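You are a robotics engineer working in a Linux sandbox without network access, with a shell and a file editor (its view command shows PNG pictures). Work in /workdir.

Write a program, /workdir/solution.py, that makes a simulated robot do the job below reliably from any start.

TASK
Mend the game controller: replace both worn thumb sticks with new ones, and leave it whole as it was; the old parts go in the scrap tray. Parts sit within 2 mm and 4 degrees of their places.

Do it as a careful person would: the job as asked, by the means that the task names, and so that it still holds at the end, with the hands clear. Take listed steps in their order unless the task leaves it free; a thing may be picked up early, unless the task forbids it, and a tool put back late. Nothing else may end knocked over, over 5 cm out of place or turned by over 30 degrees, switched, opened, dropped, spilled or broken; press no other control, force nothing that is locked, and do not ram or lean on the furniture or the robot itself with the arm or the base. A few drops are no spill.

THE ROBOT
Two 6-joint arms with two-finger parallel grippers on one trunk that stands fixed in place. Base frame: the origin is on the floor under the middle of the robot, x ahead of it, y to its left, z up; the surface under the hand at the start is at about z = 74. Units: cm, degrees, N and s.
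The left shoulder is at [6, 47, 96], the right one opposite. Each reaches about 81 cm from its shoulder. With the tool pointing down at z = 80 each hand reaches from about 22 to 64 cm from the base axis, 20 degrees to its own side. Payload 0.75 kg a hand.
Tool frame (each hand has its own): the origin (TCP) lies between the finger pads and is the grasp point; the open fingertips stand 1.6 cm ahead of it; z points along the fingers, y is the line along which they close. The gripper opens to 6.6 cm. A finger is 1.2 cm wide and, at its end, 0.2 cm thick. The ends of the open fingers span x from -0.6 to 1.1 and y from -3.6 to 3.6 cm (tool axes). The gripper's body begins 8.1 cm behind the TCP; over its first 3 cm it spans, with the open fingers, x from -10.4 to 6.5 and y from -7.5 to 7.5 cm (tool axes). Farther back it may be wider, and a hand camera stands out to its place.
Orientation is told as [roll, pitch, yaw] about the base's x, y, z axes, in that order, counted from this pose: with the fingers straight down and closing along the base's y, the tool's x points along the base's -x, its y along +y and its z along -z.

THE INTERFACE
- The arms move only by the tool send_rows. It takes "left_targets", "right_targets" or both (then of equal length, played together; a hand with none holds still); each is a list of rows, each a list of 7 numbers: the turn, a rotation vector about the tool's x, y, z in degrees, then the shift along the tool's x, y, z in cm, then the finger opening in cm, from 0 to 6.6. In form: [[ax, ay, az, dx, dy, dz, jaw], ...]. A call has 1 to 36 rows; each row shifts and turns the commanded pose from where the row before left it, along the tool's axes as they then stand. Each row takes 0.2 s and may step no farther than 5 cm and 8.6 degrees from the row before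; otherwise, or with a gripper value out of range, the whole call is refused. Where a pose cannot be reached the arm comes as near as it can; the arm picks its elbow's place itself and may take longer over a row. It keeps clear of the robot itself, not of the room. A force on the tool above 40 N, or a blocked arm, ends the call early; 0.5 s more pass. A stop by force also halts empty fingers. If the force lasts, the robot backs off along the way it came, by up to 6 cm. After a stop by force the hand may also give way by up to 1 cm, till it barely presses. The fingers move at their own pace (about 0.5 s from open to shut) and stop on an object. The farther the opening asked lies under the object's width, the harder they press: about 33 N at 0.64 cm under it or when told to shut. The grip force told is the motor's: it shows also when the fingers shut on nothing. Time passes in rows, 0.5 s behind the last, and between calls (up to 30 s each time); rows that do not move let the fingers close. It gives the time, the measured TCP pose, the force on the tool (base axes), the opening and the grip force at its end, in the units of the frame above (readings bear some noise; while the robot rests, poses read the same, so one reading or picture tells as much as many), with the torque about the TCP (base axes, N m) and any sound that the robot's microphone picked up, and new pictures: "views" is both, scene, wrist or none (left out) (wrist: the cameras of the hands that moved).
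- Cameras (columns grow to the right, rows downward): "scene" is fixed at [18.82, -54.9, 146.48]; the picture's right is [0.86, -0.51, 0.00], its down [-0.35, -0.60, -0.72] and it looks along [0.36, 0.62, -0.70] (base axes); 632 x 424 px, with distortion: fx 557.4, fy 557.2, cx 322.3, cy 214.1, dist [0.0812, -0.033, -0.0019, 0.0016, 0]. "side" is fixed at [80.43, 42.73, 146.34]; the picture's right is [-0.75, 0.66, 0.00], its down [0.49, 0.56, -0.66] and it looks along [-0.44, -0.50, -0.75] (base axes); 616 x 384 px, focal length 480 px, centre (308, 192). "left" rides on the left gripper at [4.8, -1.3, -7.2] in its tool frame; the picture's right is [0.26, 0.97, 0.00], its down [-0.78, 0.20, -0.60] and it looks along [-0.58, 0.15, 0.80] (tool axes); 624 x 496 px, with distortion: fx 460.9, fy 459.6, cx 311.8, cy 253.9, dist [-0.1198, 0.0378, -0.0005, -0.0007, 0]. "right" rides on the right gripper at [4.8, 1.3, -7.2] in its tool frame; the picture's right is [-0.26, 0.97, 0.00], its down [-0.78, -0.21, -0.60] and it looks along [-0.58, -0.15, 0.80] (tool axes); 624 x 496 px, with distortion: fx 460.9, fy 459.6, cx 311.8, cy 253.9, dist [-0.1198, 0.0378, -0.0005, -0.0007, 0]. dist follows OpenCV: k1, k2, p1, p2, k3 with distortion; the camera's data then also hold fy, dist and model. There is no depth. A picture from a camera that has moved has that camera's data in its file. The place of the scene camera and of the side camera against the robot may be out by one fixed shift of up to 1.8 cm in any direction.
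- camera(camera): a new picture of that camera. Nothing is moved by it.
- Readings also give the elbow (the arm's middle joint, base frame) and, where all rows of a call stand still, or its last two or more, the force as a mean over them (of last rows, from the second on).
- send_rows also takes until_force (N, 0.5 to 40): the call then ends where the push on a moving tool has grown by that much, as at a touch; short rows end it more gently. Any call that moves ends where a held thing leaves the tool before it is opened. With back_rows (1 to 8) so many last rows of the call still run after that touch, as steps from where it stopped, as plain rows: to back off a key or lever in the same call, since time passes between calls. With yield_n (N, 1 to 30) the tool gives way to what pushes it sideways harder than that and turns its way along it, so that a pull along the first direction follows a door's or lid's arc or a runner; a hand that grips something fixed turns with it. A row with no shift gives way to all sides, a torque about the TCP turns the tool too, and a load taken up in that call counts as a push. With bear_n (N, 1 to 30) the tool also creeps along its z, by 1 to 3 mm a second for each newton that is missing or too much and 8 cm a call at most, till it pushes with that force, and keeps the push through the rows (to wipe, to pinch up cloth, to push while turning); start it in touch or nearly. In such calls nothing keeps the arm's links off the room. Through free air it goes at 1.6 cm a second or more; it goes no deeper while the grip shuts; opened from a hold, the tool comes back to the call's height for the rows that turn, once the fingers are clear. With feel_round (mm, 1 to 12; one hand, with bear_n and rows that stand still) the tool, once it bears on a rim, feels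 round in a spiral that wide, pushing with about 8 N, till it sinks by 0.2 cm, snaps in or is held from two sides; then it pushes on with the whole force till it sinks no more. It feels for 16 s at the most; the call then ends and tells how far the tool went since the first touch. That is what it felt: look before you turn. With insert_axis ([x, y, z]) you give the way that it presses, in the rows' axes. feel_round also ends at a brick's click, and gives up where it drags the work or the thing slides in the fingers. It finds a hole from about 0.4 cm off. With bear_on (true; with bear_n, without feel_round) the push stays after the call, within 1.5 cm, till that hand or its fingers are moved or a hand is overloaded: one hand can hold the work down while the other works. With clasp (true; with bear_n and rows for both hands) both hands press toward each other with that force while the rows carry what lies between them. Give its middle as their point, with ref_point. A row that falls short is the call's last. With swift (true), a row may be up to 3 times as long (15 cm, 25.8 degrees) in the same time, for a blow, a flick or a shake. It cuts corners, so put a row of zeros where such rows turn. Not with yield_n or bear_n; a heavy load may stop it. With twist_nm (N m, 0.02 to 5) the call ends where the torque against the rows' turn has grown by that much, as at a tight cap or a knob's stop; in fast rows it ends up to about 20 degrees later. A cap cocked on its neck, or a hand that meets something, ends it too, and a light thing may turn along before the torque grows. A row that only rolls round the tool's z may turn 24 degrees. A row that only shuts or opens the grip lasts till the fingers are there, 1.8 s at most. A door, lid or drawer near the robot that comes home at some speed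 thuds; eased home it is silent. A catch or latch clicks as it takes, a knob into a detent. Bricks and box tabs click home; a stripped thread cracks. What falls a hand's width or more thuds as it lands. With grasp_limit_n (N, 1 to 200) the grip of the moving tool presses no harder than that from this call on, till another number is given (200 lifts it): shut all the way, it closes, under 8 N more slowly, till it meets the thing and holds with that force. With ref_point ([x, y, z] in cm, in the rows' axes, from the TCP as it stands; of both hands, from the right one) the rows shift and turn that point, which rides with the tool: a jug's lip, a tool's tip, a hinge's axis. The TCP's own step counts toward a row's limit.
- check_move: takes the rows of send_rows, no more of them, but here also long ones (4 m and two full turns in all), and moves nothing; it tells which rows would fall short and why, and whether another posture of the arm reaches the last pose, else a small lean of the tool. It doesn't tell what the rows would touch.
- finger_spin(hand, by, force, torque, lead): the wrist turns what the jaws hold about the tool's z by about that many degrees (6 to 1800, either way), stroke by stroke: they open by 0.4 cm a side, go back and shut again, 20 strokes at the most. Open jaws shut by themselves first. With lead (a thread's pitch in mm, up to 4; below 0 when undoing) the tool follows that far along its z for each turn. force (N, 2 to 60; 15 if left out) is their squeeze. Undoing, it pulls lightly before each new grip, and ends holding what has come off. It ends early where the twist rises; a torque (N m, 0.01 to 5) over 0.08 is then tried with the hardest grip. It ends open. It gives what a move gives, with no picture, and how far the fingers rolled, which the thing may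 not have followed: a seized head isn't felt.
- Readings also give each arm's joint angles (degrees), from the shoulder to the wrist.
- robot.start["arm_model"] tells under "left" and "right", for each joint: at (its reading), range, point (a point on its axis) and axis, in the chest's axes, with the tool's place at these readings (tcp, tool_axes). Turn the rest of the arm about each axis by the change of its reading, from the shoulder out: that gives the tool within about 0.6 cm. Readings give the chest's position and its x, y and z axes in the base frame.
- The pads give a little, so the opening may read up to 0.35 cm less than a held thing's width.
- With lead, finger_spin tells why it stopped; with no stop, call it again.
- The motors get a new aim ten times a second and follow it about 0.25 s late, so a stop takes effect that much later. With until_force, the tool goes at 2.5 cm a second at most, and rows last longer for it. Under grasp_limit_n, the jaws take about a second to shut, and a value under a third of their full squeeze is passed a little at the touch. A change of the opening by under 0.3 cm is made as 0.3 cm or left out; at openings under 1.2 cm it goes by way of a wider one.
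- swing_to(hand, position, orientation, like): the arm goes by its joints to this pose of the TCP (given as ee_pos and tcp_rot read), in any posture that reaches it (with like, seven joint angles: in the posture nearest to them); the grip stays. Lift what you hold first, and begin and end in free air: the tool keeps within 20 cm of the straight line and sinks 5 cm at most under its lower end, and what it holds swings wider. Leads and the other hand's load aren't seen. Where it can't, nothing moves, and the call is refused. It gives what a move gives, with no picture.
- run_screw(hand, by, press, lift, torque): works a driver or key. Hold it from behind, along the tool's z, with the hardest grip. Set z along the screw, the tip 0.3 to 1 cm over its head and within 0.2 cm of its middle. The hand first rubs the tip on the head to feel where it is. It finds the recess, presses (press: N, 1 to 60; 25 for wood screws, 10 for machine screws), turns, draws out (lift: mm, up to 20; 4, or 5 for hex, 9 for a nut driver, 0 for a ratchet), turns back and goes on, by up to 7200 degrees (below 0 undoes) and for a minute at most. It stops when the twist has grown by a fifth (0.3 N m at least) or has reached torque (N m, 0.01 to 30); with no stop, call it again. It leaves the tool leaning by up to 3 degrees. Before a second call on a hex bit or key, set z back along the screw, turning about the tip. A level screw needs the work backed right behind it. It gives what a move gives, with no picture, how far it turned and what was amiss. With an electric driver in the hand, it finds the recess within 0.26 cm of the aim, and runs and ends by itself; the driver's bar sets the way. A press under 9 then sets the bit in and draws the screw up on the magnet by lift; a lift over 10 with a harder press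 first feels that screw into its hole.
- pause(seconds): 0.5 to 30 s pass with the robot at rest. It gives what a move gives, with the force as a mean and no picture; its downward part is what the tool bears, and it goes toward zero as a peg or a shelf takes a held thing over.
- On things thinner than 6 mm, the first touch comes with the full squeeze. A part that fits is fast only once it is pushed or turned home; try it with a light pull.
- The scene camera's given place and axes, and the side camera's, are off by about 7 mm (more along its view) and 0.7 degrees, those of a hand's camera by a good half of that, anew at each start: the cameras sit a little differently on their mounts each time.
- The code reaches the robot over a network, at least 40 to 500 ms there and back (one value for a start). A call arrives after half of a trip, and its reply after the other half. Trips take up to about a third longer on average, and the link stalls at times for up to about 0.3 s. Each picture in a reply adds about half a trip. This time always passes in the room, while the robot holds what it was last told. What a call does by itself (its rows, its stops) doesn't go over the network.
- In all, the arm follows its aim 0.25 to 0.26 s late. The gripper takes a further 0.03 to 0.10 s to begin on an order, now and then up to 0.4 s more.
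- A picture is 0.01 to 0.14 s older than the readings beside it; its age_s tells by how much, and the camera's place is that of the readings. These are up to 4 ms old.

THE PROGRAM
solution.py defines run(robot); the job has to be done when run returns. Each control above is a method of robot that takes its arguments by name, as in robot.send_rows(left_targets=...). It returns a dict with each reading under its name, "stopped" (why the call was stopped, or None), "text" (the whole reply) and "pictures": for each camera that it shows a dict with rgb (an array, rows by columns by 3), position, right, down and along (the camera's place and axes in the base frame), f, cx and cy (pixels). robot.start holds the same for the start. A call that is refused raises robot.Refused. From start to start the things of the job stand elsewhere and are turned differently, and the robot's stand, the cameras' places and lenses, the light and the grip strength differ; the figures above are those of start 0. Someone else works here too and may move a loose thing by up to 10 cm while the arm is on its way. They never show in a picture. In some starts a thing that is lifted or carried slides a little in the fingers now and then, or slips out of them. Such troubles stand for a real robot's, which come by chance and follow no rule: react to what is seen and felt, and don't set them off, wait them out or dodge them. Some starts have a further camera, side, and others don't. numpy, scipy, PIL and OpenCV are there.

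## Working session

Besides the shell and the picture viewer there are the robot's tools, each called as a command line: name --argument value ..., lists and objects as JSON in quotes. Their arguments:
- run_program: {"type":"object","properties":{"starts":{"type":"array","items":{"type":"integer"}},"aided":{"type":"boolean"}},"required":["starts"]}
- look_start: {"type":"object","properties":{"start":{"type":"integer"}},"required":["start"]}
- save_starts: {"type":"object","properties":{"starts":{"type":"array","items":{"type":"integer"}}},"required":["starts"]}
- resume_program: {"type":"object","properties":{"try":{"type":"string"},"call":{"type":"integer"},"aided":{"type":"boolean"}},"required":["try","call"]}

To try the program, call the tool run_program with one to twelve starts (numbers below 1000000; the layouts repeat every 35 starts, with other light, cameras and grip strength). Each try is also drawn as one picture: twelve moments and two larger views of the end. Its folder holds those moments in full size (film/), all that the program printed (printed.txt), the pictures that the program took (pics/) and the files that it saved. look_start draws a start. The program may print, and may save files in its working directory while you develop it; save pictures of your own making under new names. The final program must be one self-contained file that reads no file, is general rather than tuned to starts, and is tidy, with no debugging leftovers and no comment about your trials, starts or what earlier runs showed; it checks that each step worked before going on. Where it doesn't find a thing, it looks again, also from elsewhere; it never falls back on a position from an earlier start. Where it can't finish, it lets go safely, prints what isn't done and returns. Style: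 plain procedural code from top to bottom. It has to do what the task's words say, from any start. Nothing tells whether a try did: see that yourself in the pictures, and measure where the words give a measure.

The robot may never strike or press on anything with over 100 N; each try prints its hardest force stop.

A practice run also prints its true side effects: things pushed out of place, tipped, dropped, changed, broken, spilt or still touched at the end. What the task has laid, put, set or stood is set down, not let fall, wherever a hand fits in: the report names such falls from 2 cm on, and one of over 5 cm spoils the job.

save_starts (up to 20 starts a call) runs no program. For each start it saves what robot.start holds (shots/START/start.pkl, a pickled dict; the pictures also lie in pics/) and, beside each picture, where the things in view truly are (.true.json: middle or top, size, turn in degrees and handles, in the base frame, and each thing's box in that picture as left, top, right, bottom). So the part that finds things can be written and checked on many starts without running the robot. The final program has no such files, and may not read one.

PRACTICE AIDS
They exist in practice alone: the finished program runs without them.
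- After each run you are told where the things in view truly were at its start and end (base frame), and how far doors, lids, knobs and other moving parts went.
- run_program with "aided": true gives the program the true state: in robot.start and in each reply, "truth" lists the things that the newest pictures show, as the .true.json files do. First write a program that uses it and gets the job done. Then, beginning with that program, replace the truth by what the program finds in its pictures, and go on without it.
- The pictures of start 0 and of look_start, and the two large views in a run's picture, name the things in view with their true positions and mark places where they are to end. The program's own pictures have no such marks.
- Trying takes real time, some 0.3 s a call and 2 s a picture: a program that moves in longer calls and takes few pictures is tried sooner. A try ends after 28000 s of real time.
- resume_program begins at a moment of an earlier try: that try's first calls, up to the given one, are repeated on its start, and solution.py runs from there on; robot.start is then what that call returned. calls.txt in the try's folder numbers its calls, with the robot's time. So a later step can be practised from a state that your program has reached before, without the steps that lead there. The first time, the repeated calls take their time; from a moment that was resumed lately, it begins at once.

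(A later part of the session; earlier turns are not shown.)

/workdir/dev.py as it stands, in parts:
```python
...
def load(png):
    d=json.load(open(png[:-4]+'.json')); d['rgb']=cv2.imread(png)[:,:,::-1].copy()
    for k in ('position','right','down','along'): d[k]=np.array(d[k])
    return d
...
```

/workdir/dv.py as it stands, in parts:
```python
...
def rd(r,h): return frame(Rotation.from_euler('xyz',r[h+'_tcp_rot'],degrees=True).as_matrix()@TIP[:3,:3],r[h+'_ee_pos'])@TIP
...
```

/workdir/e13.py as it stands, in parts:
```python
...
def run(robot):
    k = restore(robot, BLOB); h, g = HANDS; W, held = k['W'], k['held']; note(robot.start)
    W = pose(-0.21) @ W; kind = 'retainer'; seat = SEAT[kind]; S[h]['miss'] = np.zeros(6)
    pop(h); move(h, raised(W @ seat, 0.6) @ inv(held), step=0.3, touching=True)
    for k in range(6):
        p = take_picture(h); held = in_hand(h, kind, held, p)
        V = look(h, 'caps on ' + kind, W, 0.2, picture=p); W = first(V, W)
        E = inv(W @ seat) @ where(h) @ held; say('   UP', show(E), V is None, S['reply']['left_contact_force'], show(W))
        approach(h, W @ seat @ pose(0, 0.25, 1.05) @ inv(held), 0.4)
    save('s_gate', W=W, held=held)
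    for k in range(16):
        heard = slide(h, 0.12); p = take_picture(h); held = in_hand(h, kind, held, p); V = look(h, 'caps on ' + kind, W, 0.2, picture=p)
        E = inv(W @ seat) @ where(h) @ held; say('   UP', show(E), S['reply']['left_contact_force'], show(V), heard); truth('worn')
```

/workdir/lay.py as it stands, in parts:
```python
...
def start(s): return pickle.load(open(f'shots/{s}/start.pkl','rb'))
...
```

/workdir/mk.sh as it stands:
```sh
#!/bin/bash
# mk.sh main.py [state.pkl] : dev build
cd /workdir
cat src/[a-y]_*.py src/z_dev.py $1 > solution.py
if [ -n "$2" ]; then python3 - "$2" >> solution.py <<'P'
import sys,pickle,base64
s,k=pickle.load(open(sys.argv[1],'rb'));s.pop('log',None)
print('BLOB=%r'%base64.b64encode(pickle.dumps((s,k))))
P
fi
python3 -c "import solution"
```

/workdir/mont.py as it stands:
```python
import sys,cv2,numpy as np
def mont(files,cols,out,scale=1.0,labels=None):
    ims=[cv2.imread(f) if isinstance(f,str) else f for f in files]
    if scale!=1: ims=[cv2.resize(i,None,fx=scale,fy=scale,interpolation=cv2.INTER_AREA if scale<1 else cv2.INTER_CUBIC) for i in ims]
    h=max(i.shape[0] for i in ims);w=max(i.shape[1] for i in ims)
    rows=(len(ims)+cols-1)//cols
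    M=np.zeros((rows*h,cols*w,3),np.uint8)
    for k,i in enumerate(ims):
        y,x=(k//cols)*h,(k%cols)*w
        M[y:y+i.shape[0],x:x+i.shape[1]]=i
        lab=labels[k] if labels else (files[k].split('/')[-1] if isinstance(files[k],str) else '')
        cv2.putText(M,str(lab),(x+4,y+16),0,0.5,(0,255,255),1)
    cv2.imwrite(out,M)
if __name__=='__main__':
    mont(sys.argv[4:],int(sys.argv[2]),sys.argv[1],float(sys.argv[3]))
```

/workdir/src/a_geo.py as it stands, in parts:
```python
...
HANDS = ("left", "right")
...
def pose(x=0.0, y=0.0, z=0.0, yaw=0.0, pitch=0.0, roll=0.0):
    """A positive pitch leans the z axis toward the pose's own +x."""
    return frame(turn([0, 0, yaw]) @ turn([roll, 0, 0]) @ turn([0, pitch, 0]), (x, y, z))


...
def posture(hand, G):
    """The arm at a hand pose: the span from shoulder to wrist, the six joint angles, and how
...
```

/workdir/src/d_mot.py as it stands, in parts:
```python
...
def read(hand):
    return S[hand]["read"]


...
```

```bash
cd /workdir && R=$(ls -d runs/* | tail -1); grep "UP\|POP\|SAVED" $R/log.txt | cut -c1-160; grep TRUTH $R/log.txt | cut -c26-100 | paste - - 
```

```text
   POP after 4 [-0.12  0.31  0.59]
   UP (-0.10 0.17 0.63 | -0.4 -0.4 yaw -0.2) False [-4.6, 4.2, 0.5] (40.95 6.04 74.74 | -0.4 1.0 yaw -102.2)
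   UP (-0.15 0.04 0.52 | -1.3 0.6 yaw 0.1) False [3.8, -5.2, -4.7] (40.93 6.03 74.74 | -0.4 1.0 yaw -102.0)
   UP (-0.09 0.30 0.83 | -0.5 0.3 yaw 0.1) False [5.2, -6.5, -3.8] (40.93 6.00 74.73 | -0.3 1.0 yaw -102.2)
   UP (-0.05 0.27 0.96 | 0.1 0.2 yaw 0.0) False [6.5, -5.9, -4.2] (40.93 5.99 74.73 | -0.3 1.0 yaw -102.2)
   UP (-0.02 0.09 1.05 | 0.3 0.3 yaw -0.3) False [1.5, -2.4, -3.3] (40.88 5.98 74.77 | -0.3 1.0 yaw -102.2)
   UP (-0.19 0.22 1.15 | 0.1 0.1 yaw 0.0) False [2.1, -2.2, -3.2] (40.89 5.97 74.77 | -0.3 1.0 yaw -102.2)
SAVED s_gate t 133.0
   UP (0.16 0.32 1.16 | -1.1 0.1 yaw 0.1) [7.0, -6.2, -3.6] (40.86 5.91 74.79 | -0.3 1.0 yaw -102.6) 
   UP (0.13 0.28 1.21 | -0.9 -0.0 yaw 0.0) [5.6, -5.2, -3.8] (40.86 5.92 74.78 | -0.3 1.0 yaw -102.5) 
   UP (0.08 0.23 1.22 | -0.3 0.2 yaw -0.0) [3.7, -4.0, -5.1] (40.88 5.91 74.76 | -0.3 1.0 yaw -102.5) 
   UP (0.04 0.18 1.24 | -0.9 0.2 yaw 0.0) [4.2, -3.1, -5.5] (40.88 5.91 74.76 | -0.3 1.0 yaw -102.5) 
   UP (0.03 0.16 1.27 | -0.8 0.2 yaw 0.0) [5.7, -6.2, -5.9] (40.88 5.91 74.76 | -0.3 1.0 yaw -102.6) 
   UP (-0.00 0.13 1.28 | -0.9 0.3 yaw -0.0) [6.4, -6.6, -6.7] (40.89 5.92 74.77 | -0.3 1.0 yaw -102.5) 
   UP (-0.03 0.11 1.52 | -0.6 0.3 yaw -0.1) [4.7, -3.3, -4.3] None 
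   UP (-0.01 0.13 1.78 | -0.4 0.3 yaw -0.0) [2.2, -3.8, -4.1] None 
   UP (-0.01 0.12 1.81 | -0.6 0.2 yaw -0.0) [2.7, -2.2, -4.0] None 
   UP (-0.02 0.13 1.95 | -1.1 0.4 yaw -0.0) [1.0, -2.6, -4.3] None 
   UP (0.01 0.18 2.10 | -1.4 0.4 yaw -0.1) [3.6, -2.9, -3.4] None 
   UP (-0.03 0.13 2.16 | -1.4 0.3 yaw -0.0) [1.4, -2.4, -3.9] None 
   UP (-0.06 0.12 2.20 | -1.8 0.5 yaw 0.1) [2.3, -1.5, -4.3] None 
   UP (-0.04 0.14 2.27 | -1.9 0.5 yaw 0.0) [0.7, -0.9, -5.6] None 
   UP (-0.06 0.14 2.42 | -1.7 0.5 yaw 0.1) [1.1, -0.1, -4.0] None 
   UP (-0.07 0.14 2.55 | -2.0 0.6 yaw 0.1) [1.9, -1.4, -4.5] None 
 [40.8, 8.1, 76.6] -107.0 1 [75.4, 77.9]	 [39.5, 3.7, 76.6] -107.0 1 [75.3, 77.9]
 [40.8, 8.1, 76.6] -107.0 1 [75.4, 77.9]	 [39.5, 3.7, 76.6] -107.0 1 [75.3, 77.9]
 [40.8, 8.1, 76.7] -107.0 1 [75.4, 77.9]	 [39.5, 3.7, 76.6] -107.0 1 [75.3, 77.9]
 [40.8, 8.1, 76.7] -107.0 1 [75.4, 77.9]	 [39.5, 3.7, 76.6] -107.0 1 [75.3, 77.9]
 [40.8, 8.1, 76.7] -107.0 1 [75.4, 77.9]	 [39.5, 3.7, 76.6] -107.0 1 [75.3, 77.9]
 [40.8, 8.1, 76.7] -107.0 1 [75.4, 77.9]	 [39.5, 3.7, 76.6] -107.0 1 [75.3, 77.9]
 [40.8, 8.1, 76.7] -107.0 1 [75.4, 77.9]	 [39.5, 3.7, 76.6] -107.0 1 [75.3, 77.9]
 [40.8, 8.1, 76.7] -107.0 1 [75.4, 77.9]	 [39.5, 3.7, 76.6] -107.0 1 [75.3, 77.9]
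 [40.8, 8.1, 76.7] -107.0 1 [75.4, 77.9]	 [39.5, 3.6, 76.6] -107.0 1 [75.3, 77.9]
 [40.8, 8.0, 76.7] -107.0 1 [75.4, 77.9]	 [39.5, 3.6, 76.6] -107.0 1 [75.3, 77.9]
 [40.8, 8.0, 76.7] -107.0 1 [75.4, 77.9]	 [39.5, 3.6, 76.6] -107.0 1 [75.3, 77.9]
 [40.8, 8.0, 76.7] -107.0 1 [75.4, 77.9]	 [39.5, 3.6, 76.6] -107.0 1 [75.3, 77.9]
 [40.8, 8.0, 76.7] -107.0 1 [75.4, 77.9]	 [39.5, 3.6, 76.6] -107.0 1 [75.3, 77.9]
 [40.8, 8.0, 76.7] -107.0 1 [75.4, 77.9]	 [39.5, 3.6, 76.6] -107.0 1 [75.3, 77.9]
 [40.8, 8.0, 76.7] -107.0 1 [75.4, 77.9]	 [39.5, 3.6, 76.6] -107.0 1 [75.3, 77.9]
 [40.8, 8.0, 76.7] -107.0 1 [75.4, 77.9]	 [39.5, 3.6, 76.6] -107.0 1 [75.3, 77.9]
```

```bash
cd /workdir && sed -i 's/pose(0, 0.25, 1.05)/pose(0, -0.25, 1.05)/; s/for k in range(16):\n        heard/XX/; s/slide(h, 0.12)/slide(h, 0.15)/' e13.py && ./mk.sh e13.py runs/021_start1/s_ret.pkl
```

```text
(no output)
```

resume_program --try "021_start1" --call 73 --aided true

```text
start 1: the program ran to its end; ended at 157 s after 50 calls; force stops 0; side effects: gc body is still touched; gc retainer is still touched; picture: runs/024_start1/film.png
truly, at the start (base frame, cm): game controller middle [37.7, 6.8, 75.1], turned -104.0 degrees; new thumb stick middle [48.6, 10.4, 75.3], turned 78.0 degrees; new thumb stick middle [51.2, 18.1, 75.3], turned -68.0 degrees; stick retainer middle [39.8, 6.3, 75.7], turned -104.0 degrees; controller faceplate middle [40.1, 6.2, 76.1], turned -104.0 degrees; worn thumb stick middle [40.3, 8.5, 76.6], turned -104.0 degrees; worn thumb stick middle [39.2, 4.1, 76.6], turned -104.0 degrees; scrap top [48.8, -12.0, 74.4], turned -90.0 degrees; scrap tray middle [48.8, -12.0, 75.4], turned -90.0 degrees; cloth tray middle [41.8, -35.0, 75.1], turned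 -90.0 degrees; flat battery middle [41.8, 51.0, 75.4], turned -90.0 degrees; phone frame middle [32.6, 51.0, 75.4], turned -90.0 degrees; large parts rest middle [41.8, 51.0, 74.9], turned -90.0 degrees; phone back shell middle [51.0, 51.0, 75.5], turned -90.0 degrees; controller leaflet middle [70.4, 8.6, 87.3], turned -87.0 degrees
truly, at the end (base frame, cm): game controller middle [37.9, 6.8, 75.7], turned -107.0 degrees; new thumb stick middle [51.2, 18.1, 75.3], turned -68.0 degrees; stick retainer middle [39.5, 6.4, 77.8], turned -107.0 degrees; controller faceplate middle [30.4, 26.6, 74.6], turned -109.0 degrees; worn thumb stick middle [40.4, 8.4, 77.5], turned -107.0 degrees; worn thumb stick middle [39.1, 3.9, 77.3], turned -107.0 degrees; scrap top [48.8, -12.0, 74.4], turned -90.0 degrees; scrap tray middle [48.8, -12.0, 75.4], turned -90.0 degrees; controller leaflet middle [70.4, 8.6, 87.3], turned -87.0 degrees; cloth tray middle [41.8, -35.0, 75.1], turned -90.0 degrees; flat battery middle [41.8, 51.0, 75.4], turned -90.0 degrees; large parts rest middle [41.8, 51.0, 74.9], turned -90.0 degrees; phone frame middle [32.6, 51.0, 75.4], turned -90.0 degrees
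```

```bash
cd /workdir && R=$(ls -d runs/* | tail -1); grep "UP\|POP\|SAVED" $R/log.txt | cut -c1-160; grep TRUTH $R/log.txt | cut -c26-100 | paste - - 
```

```text
   POP after 4 [-0.12  0.31  0.59]
   UP (-0.11 0.16 0.61 | -0.3 -0.4 yaw -0.3) False [-3.3, 3.3, 0.5] (40.96 6.03 74.75 | -0.4 1.0 yaw -102.0)
   UP (-0.18 -0.25 0.68 | -0.6 0.3 yaw 0.6) False [6.8, -6.8, -3.8] (40.92 6.05 74.73 | -0.4 1.0 yaw -102.7)
   UP (-0.04 -0.19 0.79 | 0.4 0.0 yaw -0.1) False [5.0, -6.4, -3.9] (40.92 6.05 74.72 | -0.4 1.0 yaw -102.5)
   UP (-0.09 -0.33 0.99 | -0.8 0.4 yaw 0.3) False [5.0, -4.6, -3.9] (40.91 6.02 74.71 | -0.4 1.0 yaw -102.8)
   UP (0.07 -0.23 1.02 | 0.6 0.2 yaw 0.1) False [5.8, -6.1, -4.2] (40.88 6.04 74.73 | -0.4 1.0 yaw -102.8)
   UP (-0.27 -0.34 1.09 | -1.5 0.7 yaw -0.0) True [3.4, -2.8, -3.4] (40.88 6.04 74.73 | -0.4 1.0 yaw -102.8)
SAVED s_gate t 133.2
   UP (0.16 -0.17 1.23 | 1.0 -0.3 yaw -0.2) [6.5, -5.6, -3.7] (40.88 6.04 74.73 | -0.4 1.0 yaw -102.6) 
   UP (0.13 -0.19 1.27 | 1.1 -0.3 yaw -0.0) [5.9, -6.0, -5.3] (40.87 6.02 74.74 | -0.4 1.0 yaw -102.5) 
   UP (0.10 -0.19 1.26 | 1.1 -0.4 yaw -0.1) [6.4, -7.8, -5.9] (40.88 6.00 74.74 | -0.4 1.0 yaw -102.6) 
   UP (-0.01 -0.30 1.28 | 0.8 -0.1 yaw 0.0) [6.2, -5.9, -7.6] (40.81 6.10 74.74 | -0.3 1.0 yaw -102.5) 
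   UP (-0.06 -0.32 1.28 | 0.6 0.1 yaw 0.1) [7.7, -8.1, -8.9] (40.79 6.12 74.75 | -0.3 1.0 yaw -102.2) heard: pop
   UP (-0.09 -0.38 1.32 | 0.3 0.3 yaw 0.1) [6.7, -5.5, -8.8] (40.73 6.13 74.78 | -0.3 1.0 yaw -102.5) heard: snap
   UP (-0.13 -0.42 1.41 | 0.3 0.4 yaw 0.1) [8.7, -7.4, -9.4] None 
   UP (-0.18 -0.44 1.47 | 0.4 0.5 yaw 0.3) [6.2, -6.3, -9.6] None 
   UP (-0.20 -0.45 1.57 | 0.2 0.5 yaw 0.1) [6.3, -6.8, -10.2] None 
   UP (-0.21 -0.48 1.60 | 0.3 0.7 yaw 0.3) [6.0, -5.0, -9.5] None 
   UP (-0.24 -0.56 1.65 | 0.0 0.7 yaw 0.2) [5.5, -6.1, -10.2] None 
   UP (-0.27 -0.59 1.72 | -0.2 0.8 yaw 0.1) [4.0, -5.6, -10.9] None 
   UP (-0.27 -0.64 1.77 | -0.3 0.9 yaw 0.1) [5.5, -7.3, -12.3] None 
   UP (-0.28 -0.66 1.84 | -0.7 1.2 yaw 0.0) [7.0, -6.7, -11.9] None 
   UP (-0.28 -0.74 1.93 | -0.8 1.3 yaw 0.1) [4.1, -6.3, -11.6] None 
   UP (-0.27 -0.76 2.00 | -0.8 1.7 yaw 0.1) [5.0, -6.5, -11.9] None 
 [40.8, 8.1, 76.7] -107.0 1 [75.4, 77.9]	 [39.5, 3.7, 76.6] -107.0 1 [75.3, 77.9]
 [40.8, 8.1, 76.7] -107.0 1 [75.4, 77.9]	 [39.5, 3.7, 76.6] -107.0 1 [75.3, 77.9]
 [40.8, 8.1, 76.7] -107.0 1 [75.4, 77.9]	 [39.4, 3.7, 76.6] -107.0 1 [75.3, 77.9]
 [40.7, 8.2, 76.7] -107.0 1 [75.4, 78.0]	 [39.4, 3.7, 76.6] -107.0 1 [75.3, 77.9]
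 [40.7, 8.2, 76.7] -107.0 2 [75.4, 78.0]	 [39.4, 3.7, 76.6] -107.0 1 [75.3, 77.9]
 [40.7, 8.2, 76.7] -106.0 2 [75.4, 78.0]	 [39.3, 3.8, 76.7] -107.0 2 [75.4, 78.0]
 [40.6, 8.2, 76.8] -106.0 2 [75.5, 78.1]	 [39.3, 3.8, 76.8] -107.0 2 [75.4, 78.1]
 [40.6, 8.2, 76.9] -106.0 3 [75.5, 78.2]	 [39.3, 3.8, 76.8] -107.0 3 [75.5, 78.1]
 [40.6, 8.2, 77.0] -107.0 3 [75.6, 78.3]	 [39.3, 3.8, 76.9] -107.0 3 [75.5, 78.2]
 [40.6, 8.3, 77.0] -107.0 3 [75.7, 78.4]	 [39.2, 3.8, 76.9] -107.0 3 [75.5, 78.2]
 [40.6, 8.3, 77.1] -107.0 4 [75.7, 78.4]	 [39.2, 3.8, 77.0] -107.0 4 [75.6, 78.3]
 [40.5, 8.3, 77.1] -107.0 4 [75.8, 78.5]	 [39.2, 3.9, 77.0] -107.0 4 [75.6, 78.4]
 [40.5, 8.3, 77.2] -107.0 5 [75.8, 78.6]	 [39.2, 3.9, 77.1] -107.0 5 [75.7, 78.4]
 [40.5, 8.3, 77.3] -107.0 5 [75.9, 78.7]	 [39.1, 3.9, 77.1] -107.0 5 [75.7, 78.5]
 [40.5, 8.4, 77.4] -107.0 6 [75.9, 78.8]	 [39.1, 3.9, 77.2] -107.0 6 [75.8, 78.6]
 [40.4, 8.4, 77.5] -107.0 6 [76.0, 78.9]	 [39.1, 3.9, 77.3] -107.0 6 [75.8, 78.7]
```

```bash
cd /workdir
cat dv.py | head -60; cat lay.py | head -40; python3 - <<'P'
import json,glob
for s in range(35):
    seen={}
    for f in glob.glob(f'/workdir/shots/{s}/pics/*.true.json'):
        d=json.load(open(f)); d=d if isinstance(d,list) else d.get('things',d)
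        for t in d:
            c=t.get('centre') or t.get('top')
            seen[(t['name'],tuple(c))]=t
    def g(n): return ' '.join('(%4.0f %4.0f %4.0f)'%(*k[1][:2],t['yaw']) for k,t in seen.items() if k[0]==n)
    print('%2d'%s,'C',g('controller faceplate'),'N',g('new thumb stick'),'T',g('scrap tray'),'L',g('controller leaflet'),'side' if glob.glob(f'/workdir/shots/{s}/pics/*side.png') else '')
P
```

```text
import warnings,pickle,json,glob,inspect,sys;warnings.simplefilter('ignore')
exec(open('src/a_geo.py').read());exec(open('src/b_vis.py').read())
from mont import mont
from dev import load,ortho,zoom
np.set_printoptions(suppress=True,precision=3,linewidth=200)
def rd(r,h): return frame(Rotation.from_euler('xyz',r[h+'_tcp_rot'],degrees=True).as_matrix()@TIP[:3,:3],r[h+'_ee_pos'])@TIP
def draw(pic,T,E,solids=(),own=(),s=2,im=None):
    if im is None: im=cv2.resize(pic['rgb'][:,:,::-1],None,fx=s,fy=s,interpolation=cv2.INTER_CUBIC)
    E=E[showing(pic,T,E,[*solids,*((T,B) for B in own)])]
    if len(E)==0:return im
    q,n,ok=nearest_edges(pic,T,E,3);uv=project(pic,carry(T,E[:,:3]));ok&=norm(q-uv,axis=1)<1.2
    for (u,v),g in zip(uv,ok): cv2.circle(im,(int((u+.5)*s*8),int((v+.5)*s*8)),10,(0,255,0) if g else (0,0,255),-1,cv2.LINE_AA,3)
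    return im
def defaults(f): return {k:v.default for k,v in inspect.signature(f).parameters.items()}
def bundle(pics,Ts,make,par,free,rounds=(6,4,3),solids=None,own=()):
    from scipy.optimize import least_squares
    par=dict(par);Ts=list(Ts);solids=solids or [()]*len(pics)
    st=lambda x:frame(turn(x[:3]),x[3:])
    for r in rounds:
        obs=[];E0=make(**par);D=[]
        for k,(p,T) in enumerate(zip(pics,Ts)):
            Ts[k]=T=fit(p,T,E0,solids[k],own,(r,r))[0];q,n,ok=nearest_edges(p,T,E0,r);obs.append((q,n,ok&showing(p,T,E0,[*solids[k],*((T,B) for B in own)])))
        for f in free:
            for e in (1e-4,-1e-4):
                q=dict(par);q[f]+=e;E1=make(**q)
                if len(E1)==len(E0):break
            D.append((E1[:,:3]-E0[:,:3])/e)
        D=np.array(D)
        def res(x):
            P=E0[:,:3]+np.einsum('f,fnc->nc',x[:len(free)],D)
            return np.r_[np.concatenate([np.sum((project(p,carry(T@st(x[len(free)+6*k:][:6]),P[ok]))-q[ok])*n[ok],1) for k,(p,T,(q,n,ok)) in enumerate(zip(pics,Ts,obs))]),x[:len(free)]*0.5]
        s=least_squares(res,np.zeros(len(free)+6*len(pics)),loss='cauchy',f_scale=r/8)
        for k,f in enumerate(free):par[f]+=s.x[k]
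        Ts=[T@st(s.x[len(free)+6*k:][:6]) for k,T in enumerate(Ts)]
    print({f:round(float(par[f]),3) for f in free},np.median(abs(s.fun)).round(3))
    return par,Ts
def show(T): return '(%.2f %.2f %.2f | %.1f %.1f yaw %.1f)'%(*T[:3,3],*lean_of(T)[:2],yaw_of(T))
import json,glob,pickle,numpy as np,cv2
from dev import *
def things(s):
    T={}
    for f in glob.glob(f'shots/{s}/pics/*.true.json'):
        for t in json.load(open(f))['things']: T[(t['name'],tuple(t.get('centre',t.get('top'))))]=t
    return list(T.values())
def start(s): return pickle.load(open(f'shots/{s}/start.pkl','rb'))
if __name__=='__main__':
    ims=[];k=3.0
    for s in range(35):
        d=start(s);cams=[c for c in ('scene','side') if c in d['pictures']]
        # median-ish ortho: brightest of fixed cameras
        O=[ortho(d['pictures'][c],pose_of(d['pictures'][c]),[48,2,74],-90,88,70,k) for c in cams]
        im=O[0].copy()
        for o in O[1:]:
            m=(im.max(2)<70);im[m]=o[m]
        px=lambda x,y:(int((46-y)*k),int((83-x)*k))
        for t in things(s):
            if 'centre' not in t or any(w in t['name'] for w in('worn','retain','phone','batt')):continue
            a=np.radians(t['yaw']);R=np.array([[np.cos(a),-np.sin(a)],[np.sin(a),np.cos(a)]])
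            P=[px(*(t['centre'][:2]+R@(np.array(t['size'][:2])*q/2))) for q in ((1,1),(-1,1),(-1,-1),(1,-1))]
            cv2.polylines(im,[np.array(P)],True,(0,255,0) if 'new' in t['name'] else (0,255,255),1)
        for y in(47,-47):cv2.circle(im,px(6,y),int(56*k),(255,0,255),1)
        ims.append(im)
    mont(ims,7,'v/a.png',labels=list(range(35)))
 0 C (  42    7 -131) N (  53   27  -88) (  59    6  -71) T (  54  -22  -90) L  side
 1 C (  40    6 -104) N (  49   10   78) (  51   18  -68) T (  49  -12  -90) L (  70    9  -87) side
 2 C (  41    1 -100) N (  51   10  -34) (  51   22 -103) T (  49  -17  -90) L (  71    2  -94) side
 3 C (  40   -4 -113) N (  47   12   81) (  50   19   73) T (  55    0    9) L  side
 4 C (  38    2 -129) N (  50    9  103) (  39  -11  -33) T (  44  -22  -90) L (  66   -6  -91) side
 5 C (  36   11 -141) N (  54    6  159) (  56   17   22) T (  46   -6 -157) L (  74    4  -86) side
 6 C (  40   17  -35) N (  46   31  -22) (  30   37 -138) T (  44   -7  -90) L  side
 7 C (  46   13  -95) N (  56   34   63) (  49   27   47) T (  54  -17  -90) L (  76    1  -90) side
 8 C (  38   -9 -101) N (  45   24  -42) (  44   17 -122) T (  44  -27  -90) L (  63    7  -87) side
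 9 C (  43    6  -89) N (  51   21 -167) (  37   26  -28) T (  54  -12  -90) L  side
10 C (  42    7  -55) N (  43   24  153) (  35   20    4) T (  44  -12  -90) L (  66   14  -89) side
11 C (  38   -5 -100) N (  45   15 -111) (  51   -5  -36) T (  44  -22  -90) L (  67   -6  -95) side
12 C (  40   19  -72) N (  53   21 -146) (  59   20   42) T (  51   -3   83) L  side
13 C (  53   26  -16) N (  41    5  -42) (  52    7  138) T (  54  -12  -90) L (  77   18  -83) side
14 C (  51   16  -61) N (  56   28  156) (  58   33 -177) T (  59  -12  -90) L  side
15 C (  36    6  -27) N (  42   27  -32) (  41  -10  172) T (  44  -22  -90) L (  64   -2  -87) side
16 C (  39   25  -80) N (  43   12 -132) (  49    7 -125) T  L  side
17 C (  45    4  -26) N (  45   13   59) (  44   27  114) T (  49  -22  -90) L  side
18 C (  36   10  -38) N (  46   28 -154) (  48   36  129) T (  44  -12  -90) L (  65    7  -87) side
19 C (  47   18  -84) N (  35   11   54) (  30   21   -5) T (  44   -7  -90) L (  68   18  -75) side
20 C (  28   13  -60) N (  40   19   21) (  44    4 -117) T (  44  -12  -90) L (  68   16  -78) side
21 C (  45   -3 -147) N (  53   13 -103) (  58   10  101) T (  59  -22  -90) L  side
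22 C (  45   10 -122) N (  57    8   99) (  58   22  180) T (  59  -17  -90) L  side
23 C (  36   -6  -67) N (  45  -11  141) (  54   19  -41) T (  49  -27  -90) L  side
24 C (  41    9 -127) N (  51    0  -79) (  52   27  -31) T (  39  -10  154) L (  68   -6  -78) side
25 C (  49   10  -72) N (  70   30  -59) (  59    7  117) T (  59  -17  -90) L  side
26 C (  39   16 -132) N (  35   34 -160) (  40    4  171) T (  44   -7  -90) L (  67   22  -91) side
27 C (  40    3 -105) N (  49   12  -29) (  44   22 -103) T (  49  -17  -90) L (  73   -1  -80) side
28 C (  33    6  -76) N (  46   14  143) (  39   26 -128) T (  44  -17  -90) L (  68    1  -85) side
29 C (  42   -8  -99) N (  53   -4 -176) (  52   18   10) T (  49  -27  -90) L  side
30 C (  36   -4  -77) N (  46   14 -120) (  46    4 -176) T (  49  -22  -90) L (  73   -8  -78) side
31 C (  35   19  -32) N (  37   30  -20) (  46   22  -84) T (  44  -12  -90) L (  65   12  -90) side
32 C (  37    4  -77) N (  46   -9  -91) (  44   15  115) T (  44  -27  -90) L (  65  -15  -84) side
33 C (  46    2  -81) N (  49   17   12) (  52   25  -54) T (  49  -22  -90) L  side
34 C (  35   10  -67) N (  39   -7   84) (  54   24   48) T (  49  -22  -90) L (  74   -4  -89) side
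```

```bash
cd /workdir && python3 lay.py && cat dev.py mont.py
```

```text
import numpy as np, cv2, json, pickle, glob
from scipy.spatial.transform import Rotation as Rot
from mont import mont
R0=np.diag([-1.,1,-1])
def rot(rpy): return Rot.from_euler('xyz',rpy,degrees=True).as_matrix()@R0
def load(png):
    d=json.load(open(png[:-4]+'.json')); d['rgb']=cv2.imread(png)[:,:,::-1].copy()
    for k in ('position','right','down','along'): d[k]=np.array(d[k])
    return d
def K_of(p): return np.array([[p['f'],0,p['cx']],[0,p.get('fy',p['f']),p['cy']],[0,0,1.]]),np.array(p.get('dist',[0]*5),float)
def pose_of(p):
    T=np.eye(4);R=np.c_[p['right'],p['down'],p['along']];u,_,v=np.linalg.svd(R);T[:3,:3]=u@v;T[:3,3]=p['position'];return T
def proj(p,T,X):
    K,D=K_of(p);Xc=(np.asarray(X,float).reshape(-1,3)-T[:3,3])@T[:3,:3]
    return cv2.projectPoints(Xc,np.zeros(3),np.zeros(3),K,D)[0][:,0]
def ortho(p,T,c,yaw,w,h,s=60):
    a=np.radians(yaw);ex=np.array([np.cos(a),np.sin(a),0]);ey=np.array([-np.sin(a),np.cos(a),0])
    u,v=np.meshgrid((np.arange(int(w*s))+.5)/s-w/2,h/2-(np.arange(int(h*s))+.5)/s)
    X=np.array(c)+u[...,None]*ex+v[...,None]*ey
    uv=proj(p,T,X).reshape(*u.shape,2).astype(np.float32)
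    return cv2.remap(p['rgb'],uv[...,0],uv[...,1],cv2.INTER_CUBIC)[:,:,::-1].copy()
def zoom(png,x0,y0,x1,y1,s=3,gamma=1,grid=0):
    i=cv2.imread(png) if isinstance(png,str) else png
    i=cv2.resize(i[y0:y1,x0:x1],None,fx=s,fy=s,interpolation=cv2.INTER_CUBIC)
    i=(255*(i/255.)**gamma).astype(np.uint8)
    if grid:
        for x in range((x0//grid+1)*grid,x1,grid):
            cv2.line(i,(int((x-x0+.5)*s),0),(int((x-x0+.5)*s),8),(0,255,0),1);cv2.putText(i,str(x),(int((x-x0+.5)*s)-10,20),0,0.35,(0,255,0))
        for y in range((y0//grid+1)*grid,y1,grid):
            cv2.line(i,(0,int((y-y0+.5)*s)),(8,int((y-y0+.5)*s)),(0,255,0),1);cv2.putText(i,str(y),(10,int((y-y0+.5)*s)+4),0,0.35,(0,255,0))
    return i
import sys,cv2,numpy as np
def mont(files,cols,out,scale=1.0,labels=None):
    ims=[cv2.imread(f) if isinstance(f,str) else f for f in files]
    if scale!=1: ims=[cv2.resize(i,None,fx=scale,fy=scale,interpolation=cv2.INTER_AREA if scale<1 else cv2.INTER_CUBIC) for i in ims]
    h=max(i.shape[0] for i in ims);w=max(i.shape[1] for i in ims)
    rows=(len(ims)+cols-1)//cols
    M=np.zeros((rows*h,cols*w,3),np.uint8)
    for k,i in enumerate(ims):
        y,x=(k//cols)*h,(k%cols)*w
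        M[y:y+i.shape[0],x:x+i.shape[1]]=i
        lab=labels[k] if labels else (files[k].split('/')[-1] if isinstance(files[k],str) else '')
        cv2.putText(M,str(lab),(x+4,y+16),0,0.5,(0,255,255),1)
    cv2.imwrite(out,M)
if __name__=='__main__':
    mont(sys.argv[4:],int(sys.argv[2]),sys.argv[1],float(sys.argv[3]))
```

View /workdir/v/a.png

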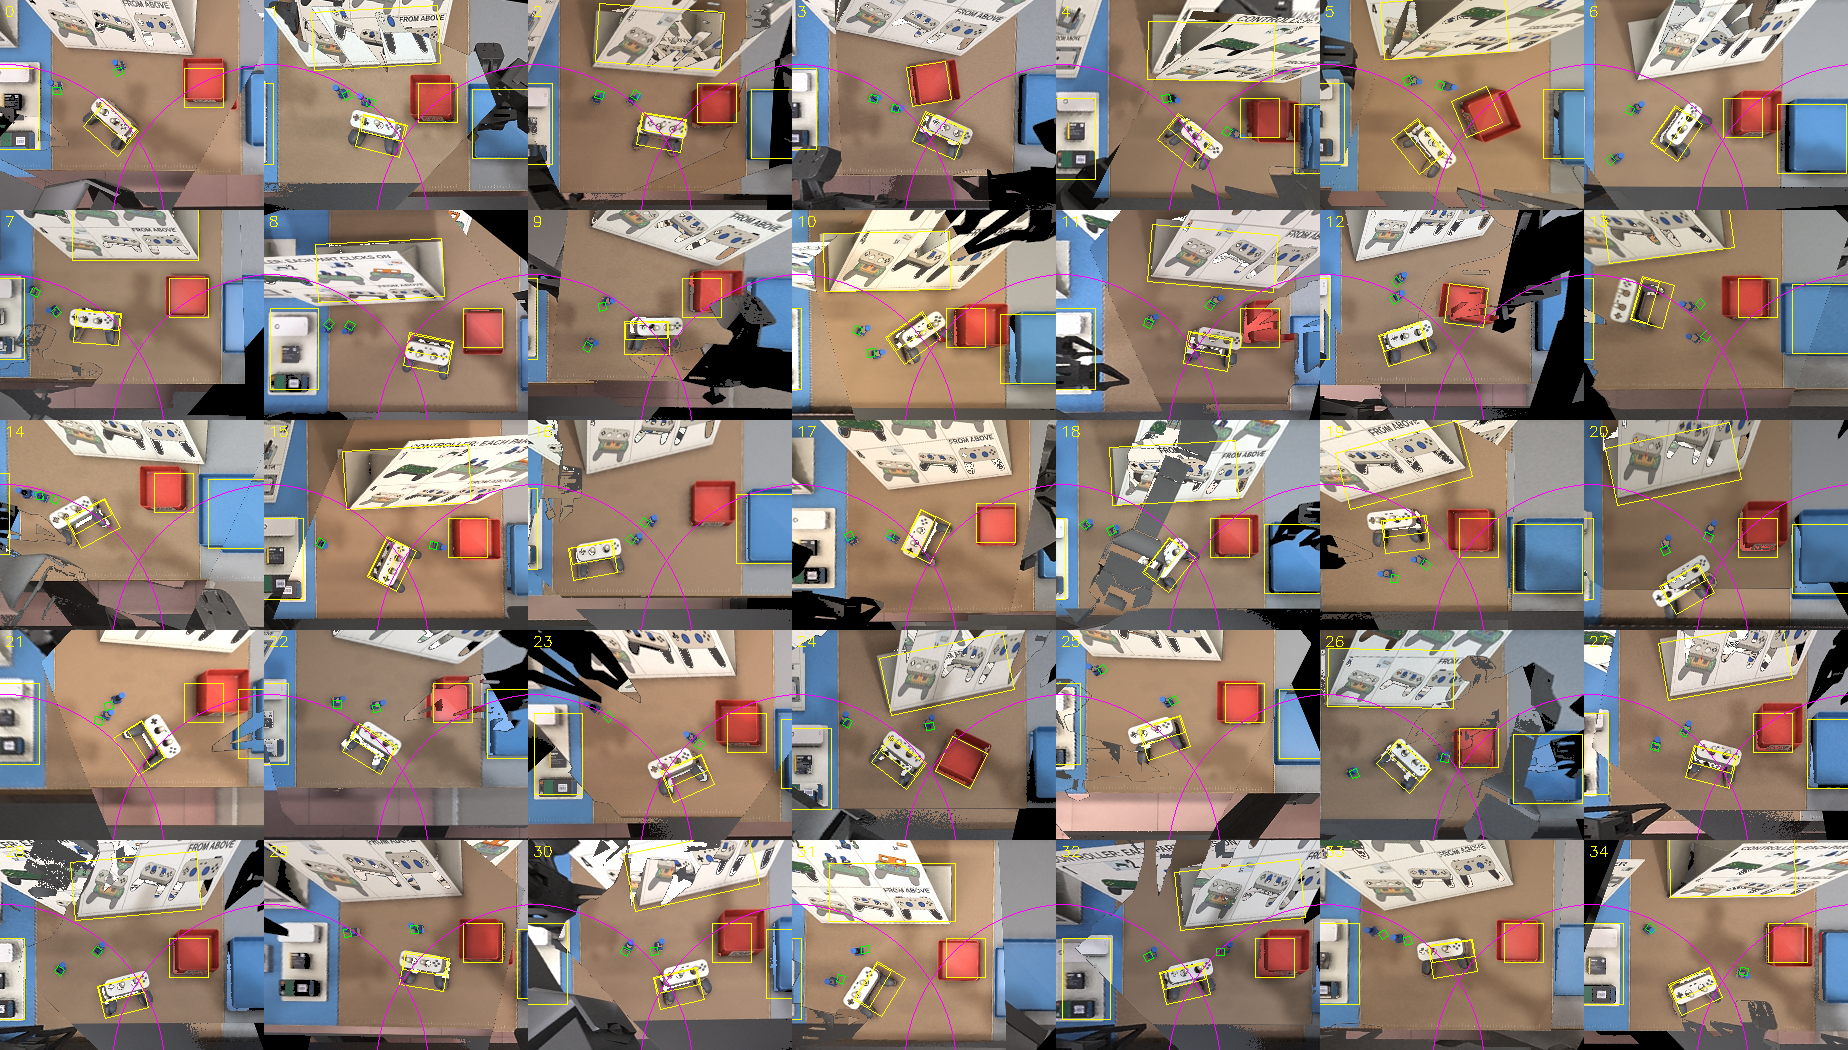

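View /workdir/runs/024_start1/film.png

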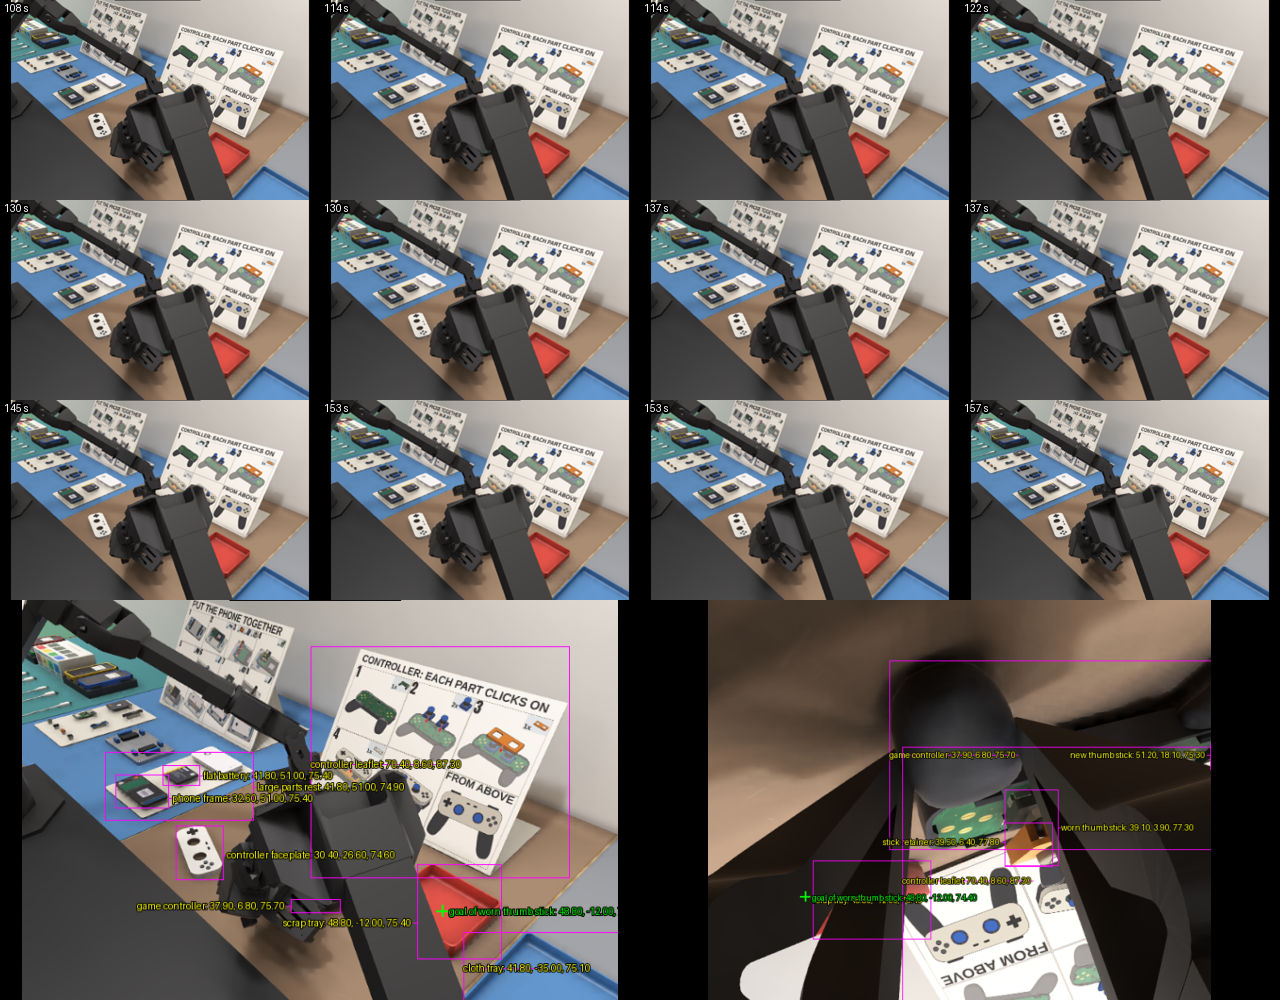

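```bash
cd /workdir && python3 - <<'P'
exec(open('dv.py').read())
d=pickle.load(open('shots/0/start.pkl','rb'))
m=d['arm_model']['left']; print(m.keys() if isinstance(m,dict) else len(m))
for j in m['joints']: print(j['at'],j['range'])
for h in HANDS: print(posture(h,rd(d,h))[1], d[h+'_joint angles'] if h+'_joint angles' in d else [k for k in d if 'joint' in k])
print(posture('left',pose(40,6,76,76,20))[:2]); print(posture('right',pose(40,6,74,-104)@pose(5.7,-5,1.0,105,-40,10))[:2])
print([len(glob.glob(f'shots/{s}/pics/*side.png')) for s in range(40)])
P
grep -n "snap\|HOME\|FELT" runs/017_start1/log.txt | cut -c1-170; grep -A4 HOME runs/017_start1/log.txt | grep new | cut -c1-100; ls runs/017_start1 | grep new | head -20
```

```text
dict_keys(['at', 'range', 'point', 'axis', 'slides', 'tcp', 'tool_axes'])
150:  t=64.2 l (40.93 6.30 76.92 | -19.6 3.5 yaw 80.2) F [1.1, 0.9, 2.5] jaw 5.32 lag [-0.38  0.04 -0.45] heard: snap, snap
702:  t=303.1 l (39.72 3.92 76.89 | -20.4 4.7 yaw 78.6) F [3.0, -2.5, 1.1] jaw 1.65 lag [-0.59 -0.04  0.22] the left tool went since the first touch: [0.1, -0.03, -0.3] h
704:   FELT (-0.01 0.26 -0.17 | 0.5 -2.0 yaw 0.1)
711:   HOME (-0.01 0.26 -0.17 | 0.5 -2.0 yaw 0.1)
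759:   FELT (0.32 1.04 -0.82 | 1.7 -1.8 yaw -0.9)
779:   HOME (0.28 1.06 -0.87 | 1.9 -1.5 yaw -0.4)
819:  t=394.8 l (40.37 6.20 76.33 | -23.9 5.4 yaw 78.6) F [1.1, -1.4, 1.5] jaw 3.61 lag [-0.35 -0.18  2.28] the left tool went since the first touch: [-0.22, 0.41, -1.89]
821:   FELT (-0.28 0.20 -0.02 | -0.3 0.5 yaw -0.6)
828:   HOME (-0.28 0.20 -0.03 | -0.4 0.6 yaw -0.6)
871:   FELT (-0.40 0.07 0.89 | 0.0 8.4 yaw -0.9)
879:   FELT (-0.34 0.21 0.88 | 0.3 8.3 yaw -0.4)
887:   FELT (-0.35 0.19 0.86 | -0.5 8.2 yaw -0.6)
906:   HOME (-0.36 0.19 0.83 | -0.4 8.1 yaw -0.4)
   TRUTH new thumb stick [39.2, 3.8, 76.6] 74.0 1 [75.3, 77.9]
   TRUTH new thumb stick [44.4, 19.1, 75.3] -57.0 0 [74.0, 76.5]
   TRUTH new thumb stick [39.5, 3.8, 76.6] 74.0 0 [75.3, 77.8]
   TRUTH new thumb stick [44.4, 19.1, 75.3] -57.0 0 [74.0, 76.5]
   TRUTH new thumb stick [39.1, 4.0, 76.6] 74.0 0 [75.3, 77.8]
   TRUTH new thumb stick [44.4, 19.1, 75.3] -57.0 0 [74.0, 76.5]
   TRUTH new thumb stick [39.1, 4.2, 76.6] 75.0 0 [75.3, 77.8]
   TRUTH new thumb stick [44.4, 19.1, 75.3] -57.0 0 [74.0, 76.5]
see168_new.jpg
see169_new.jpg
see170_new.jpg
see171_new.jpg
see173_new.jpg
see175_new.jpg
see176_new.jpg
see177_new.jpg
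see178_new.jpg
see179_new.jpg
see180_new.jpg
see181_new.jpg
see182_new.jpg
see183_new.jpg
see184_new.jpg
see186_new.jpg
see187_new.jpg
see189_new.jpg
see190_new.jpg
see191_new.jpgTraceback (most recent call last):
  File "<stdin>", line 4, in <module>
KeyError: 'joints'
```

```bash
cd /workdir && python3 - <<'P'
exec(open('dv.py').read())
d=pickle.load(open('shots/0/start.pkl','rb'))
m=d['arm_model']['left']; print(m['range'], d['arm_model']['right']['range'])
for h in HANDS: print(posture(h,rd(d,h))[1], [d[k] for k in d if 'joint' in k and h in k])
print(posture('left',pose(40,6,76,76,20))[:2]); print(posture('right',pose(40,6,74,-104)@pose(5.7,-5,1.0,105,-40,10))[:2])
print([len(glob.glob(f'shots/{s}/pics/*side.png')) for s in range(40)])
P
python3 mont.py v/a.png 4 0.75 runs/017_start1/see168_new.jpg runs/017_start1/see170_new.jpg runs/017_start1/see171_new.jpg runs/017_start1/see175_new.jpg runs/017_start1/see186_new.jpg runs/017_start1/see187_new.jpg runs/017_start1/see189_new.jpg runs/017_start1/see191_new.jpg
```

```text
[[-175.0, 175.0], [-104.0, 70.0], [0.0, 0.0], [2.0, 178.0], [-175.0, 175.0], [-105.0, 126.0], [-175.0, 175.0]] [[-175.0, 175.0], [-104.0, 70.0], [0.0, 0.0], [2.0, 178.0], [-175.0, 175.0], [-105.0, 126.0], [-175.0, 175.0]]
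[-40.054 -72.311  84.547  -0.029  79.044 -39.941] [[40.0, 6.5, 0.0, 95.7, 0.1, 79.1, 39.8]]
[ 61.476 -56.119  48.858  -0.007  98.513  61.07 ] [[61.5, 22.7, 0.0, 60.0, 0.1, 98.6, 61.0]]
(np.float64(49.090842890416084), array([ -43.065,  -35.636,   71.797,  -24.348,   46.48 , -103.295]))
(np.float64(47.925200551688036), array([ 72.627, -31.893,  75.475, -60.625,  40.686, 121.253]))
[1, 1, 1, 1, 1, 1, 1, 1, 1, 1, 1, 1, 1, 1, 1, 1, 1, 1, 1, 1, 1, 1, 1, 1, 1, 1, 1, 1, 1, 1, 1, 1, 1, 1, 1, 1, 1, 1, 1, 1]
```

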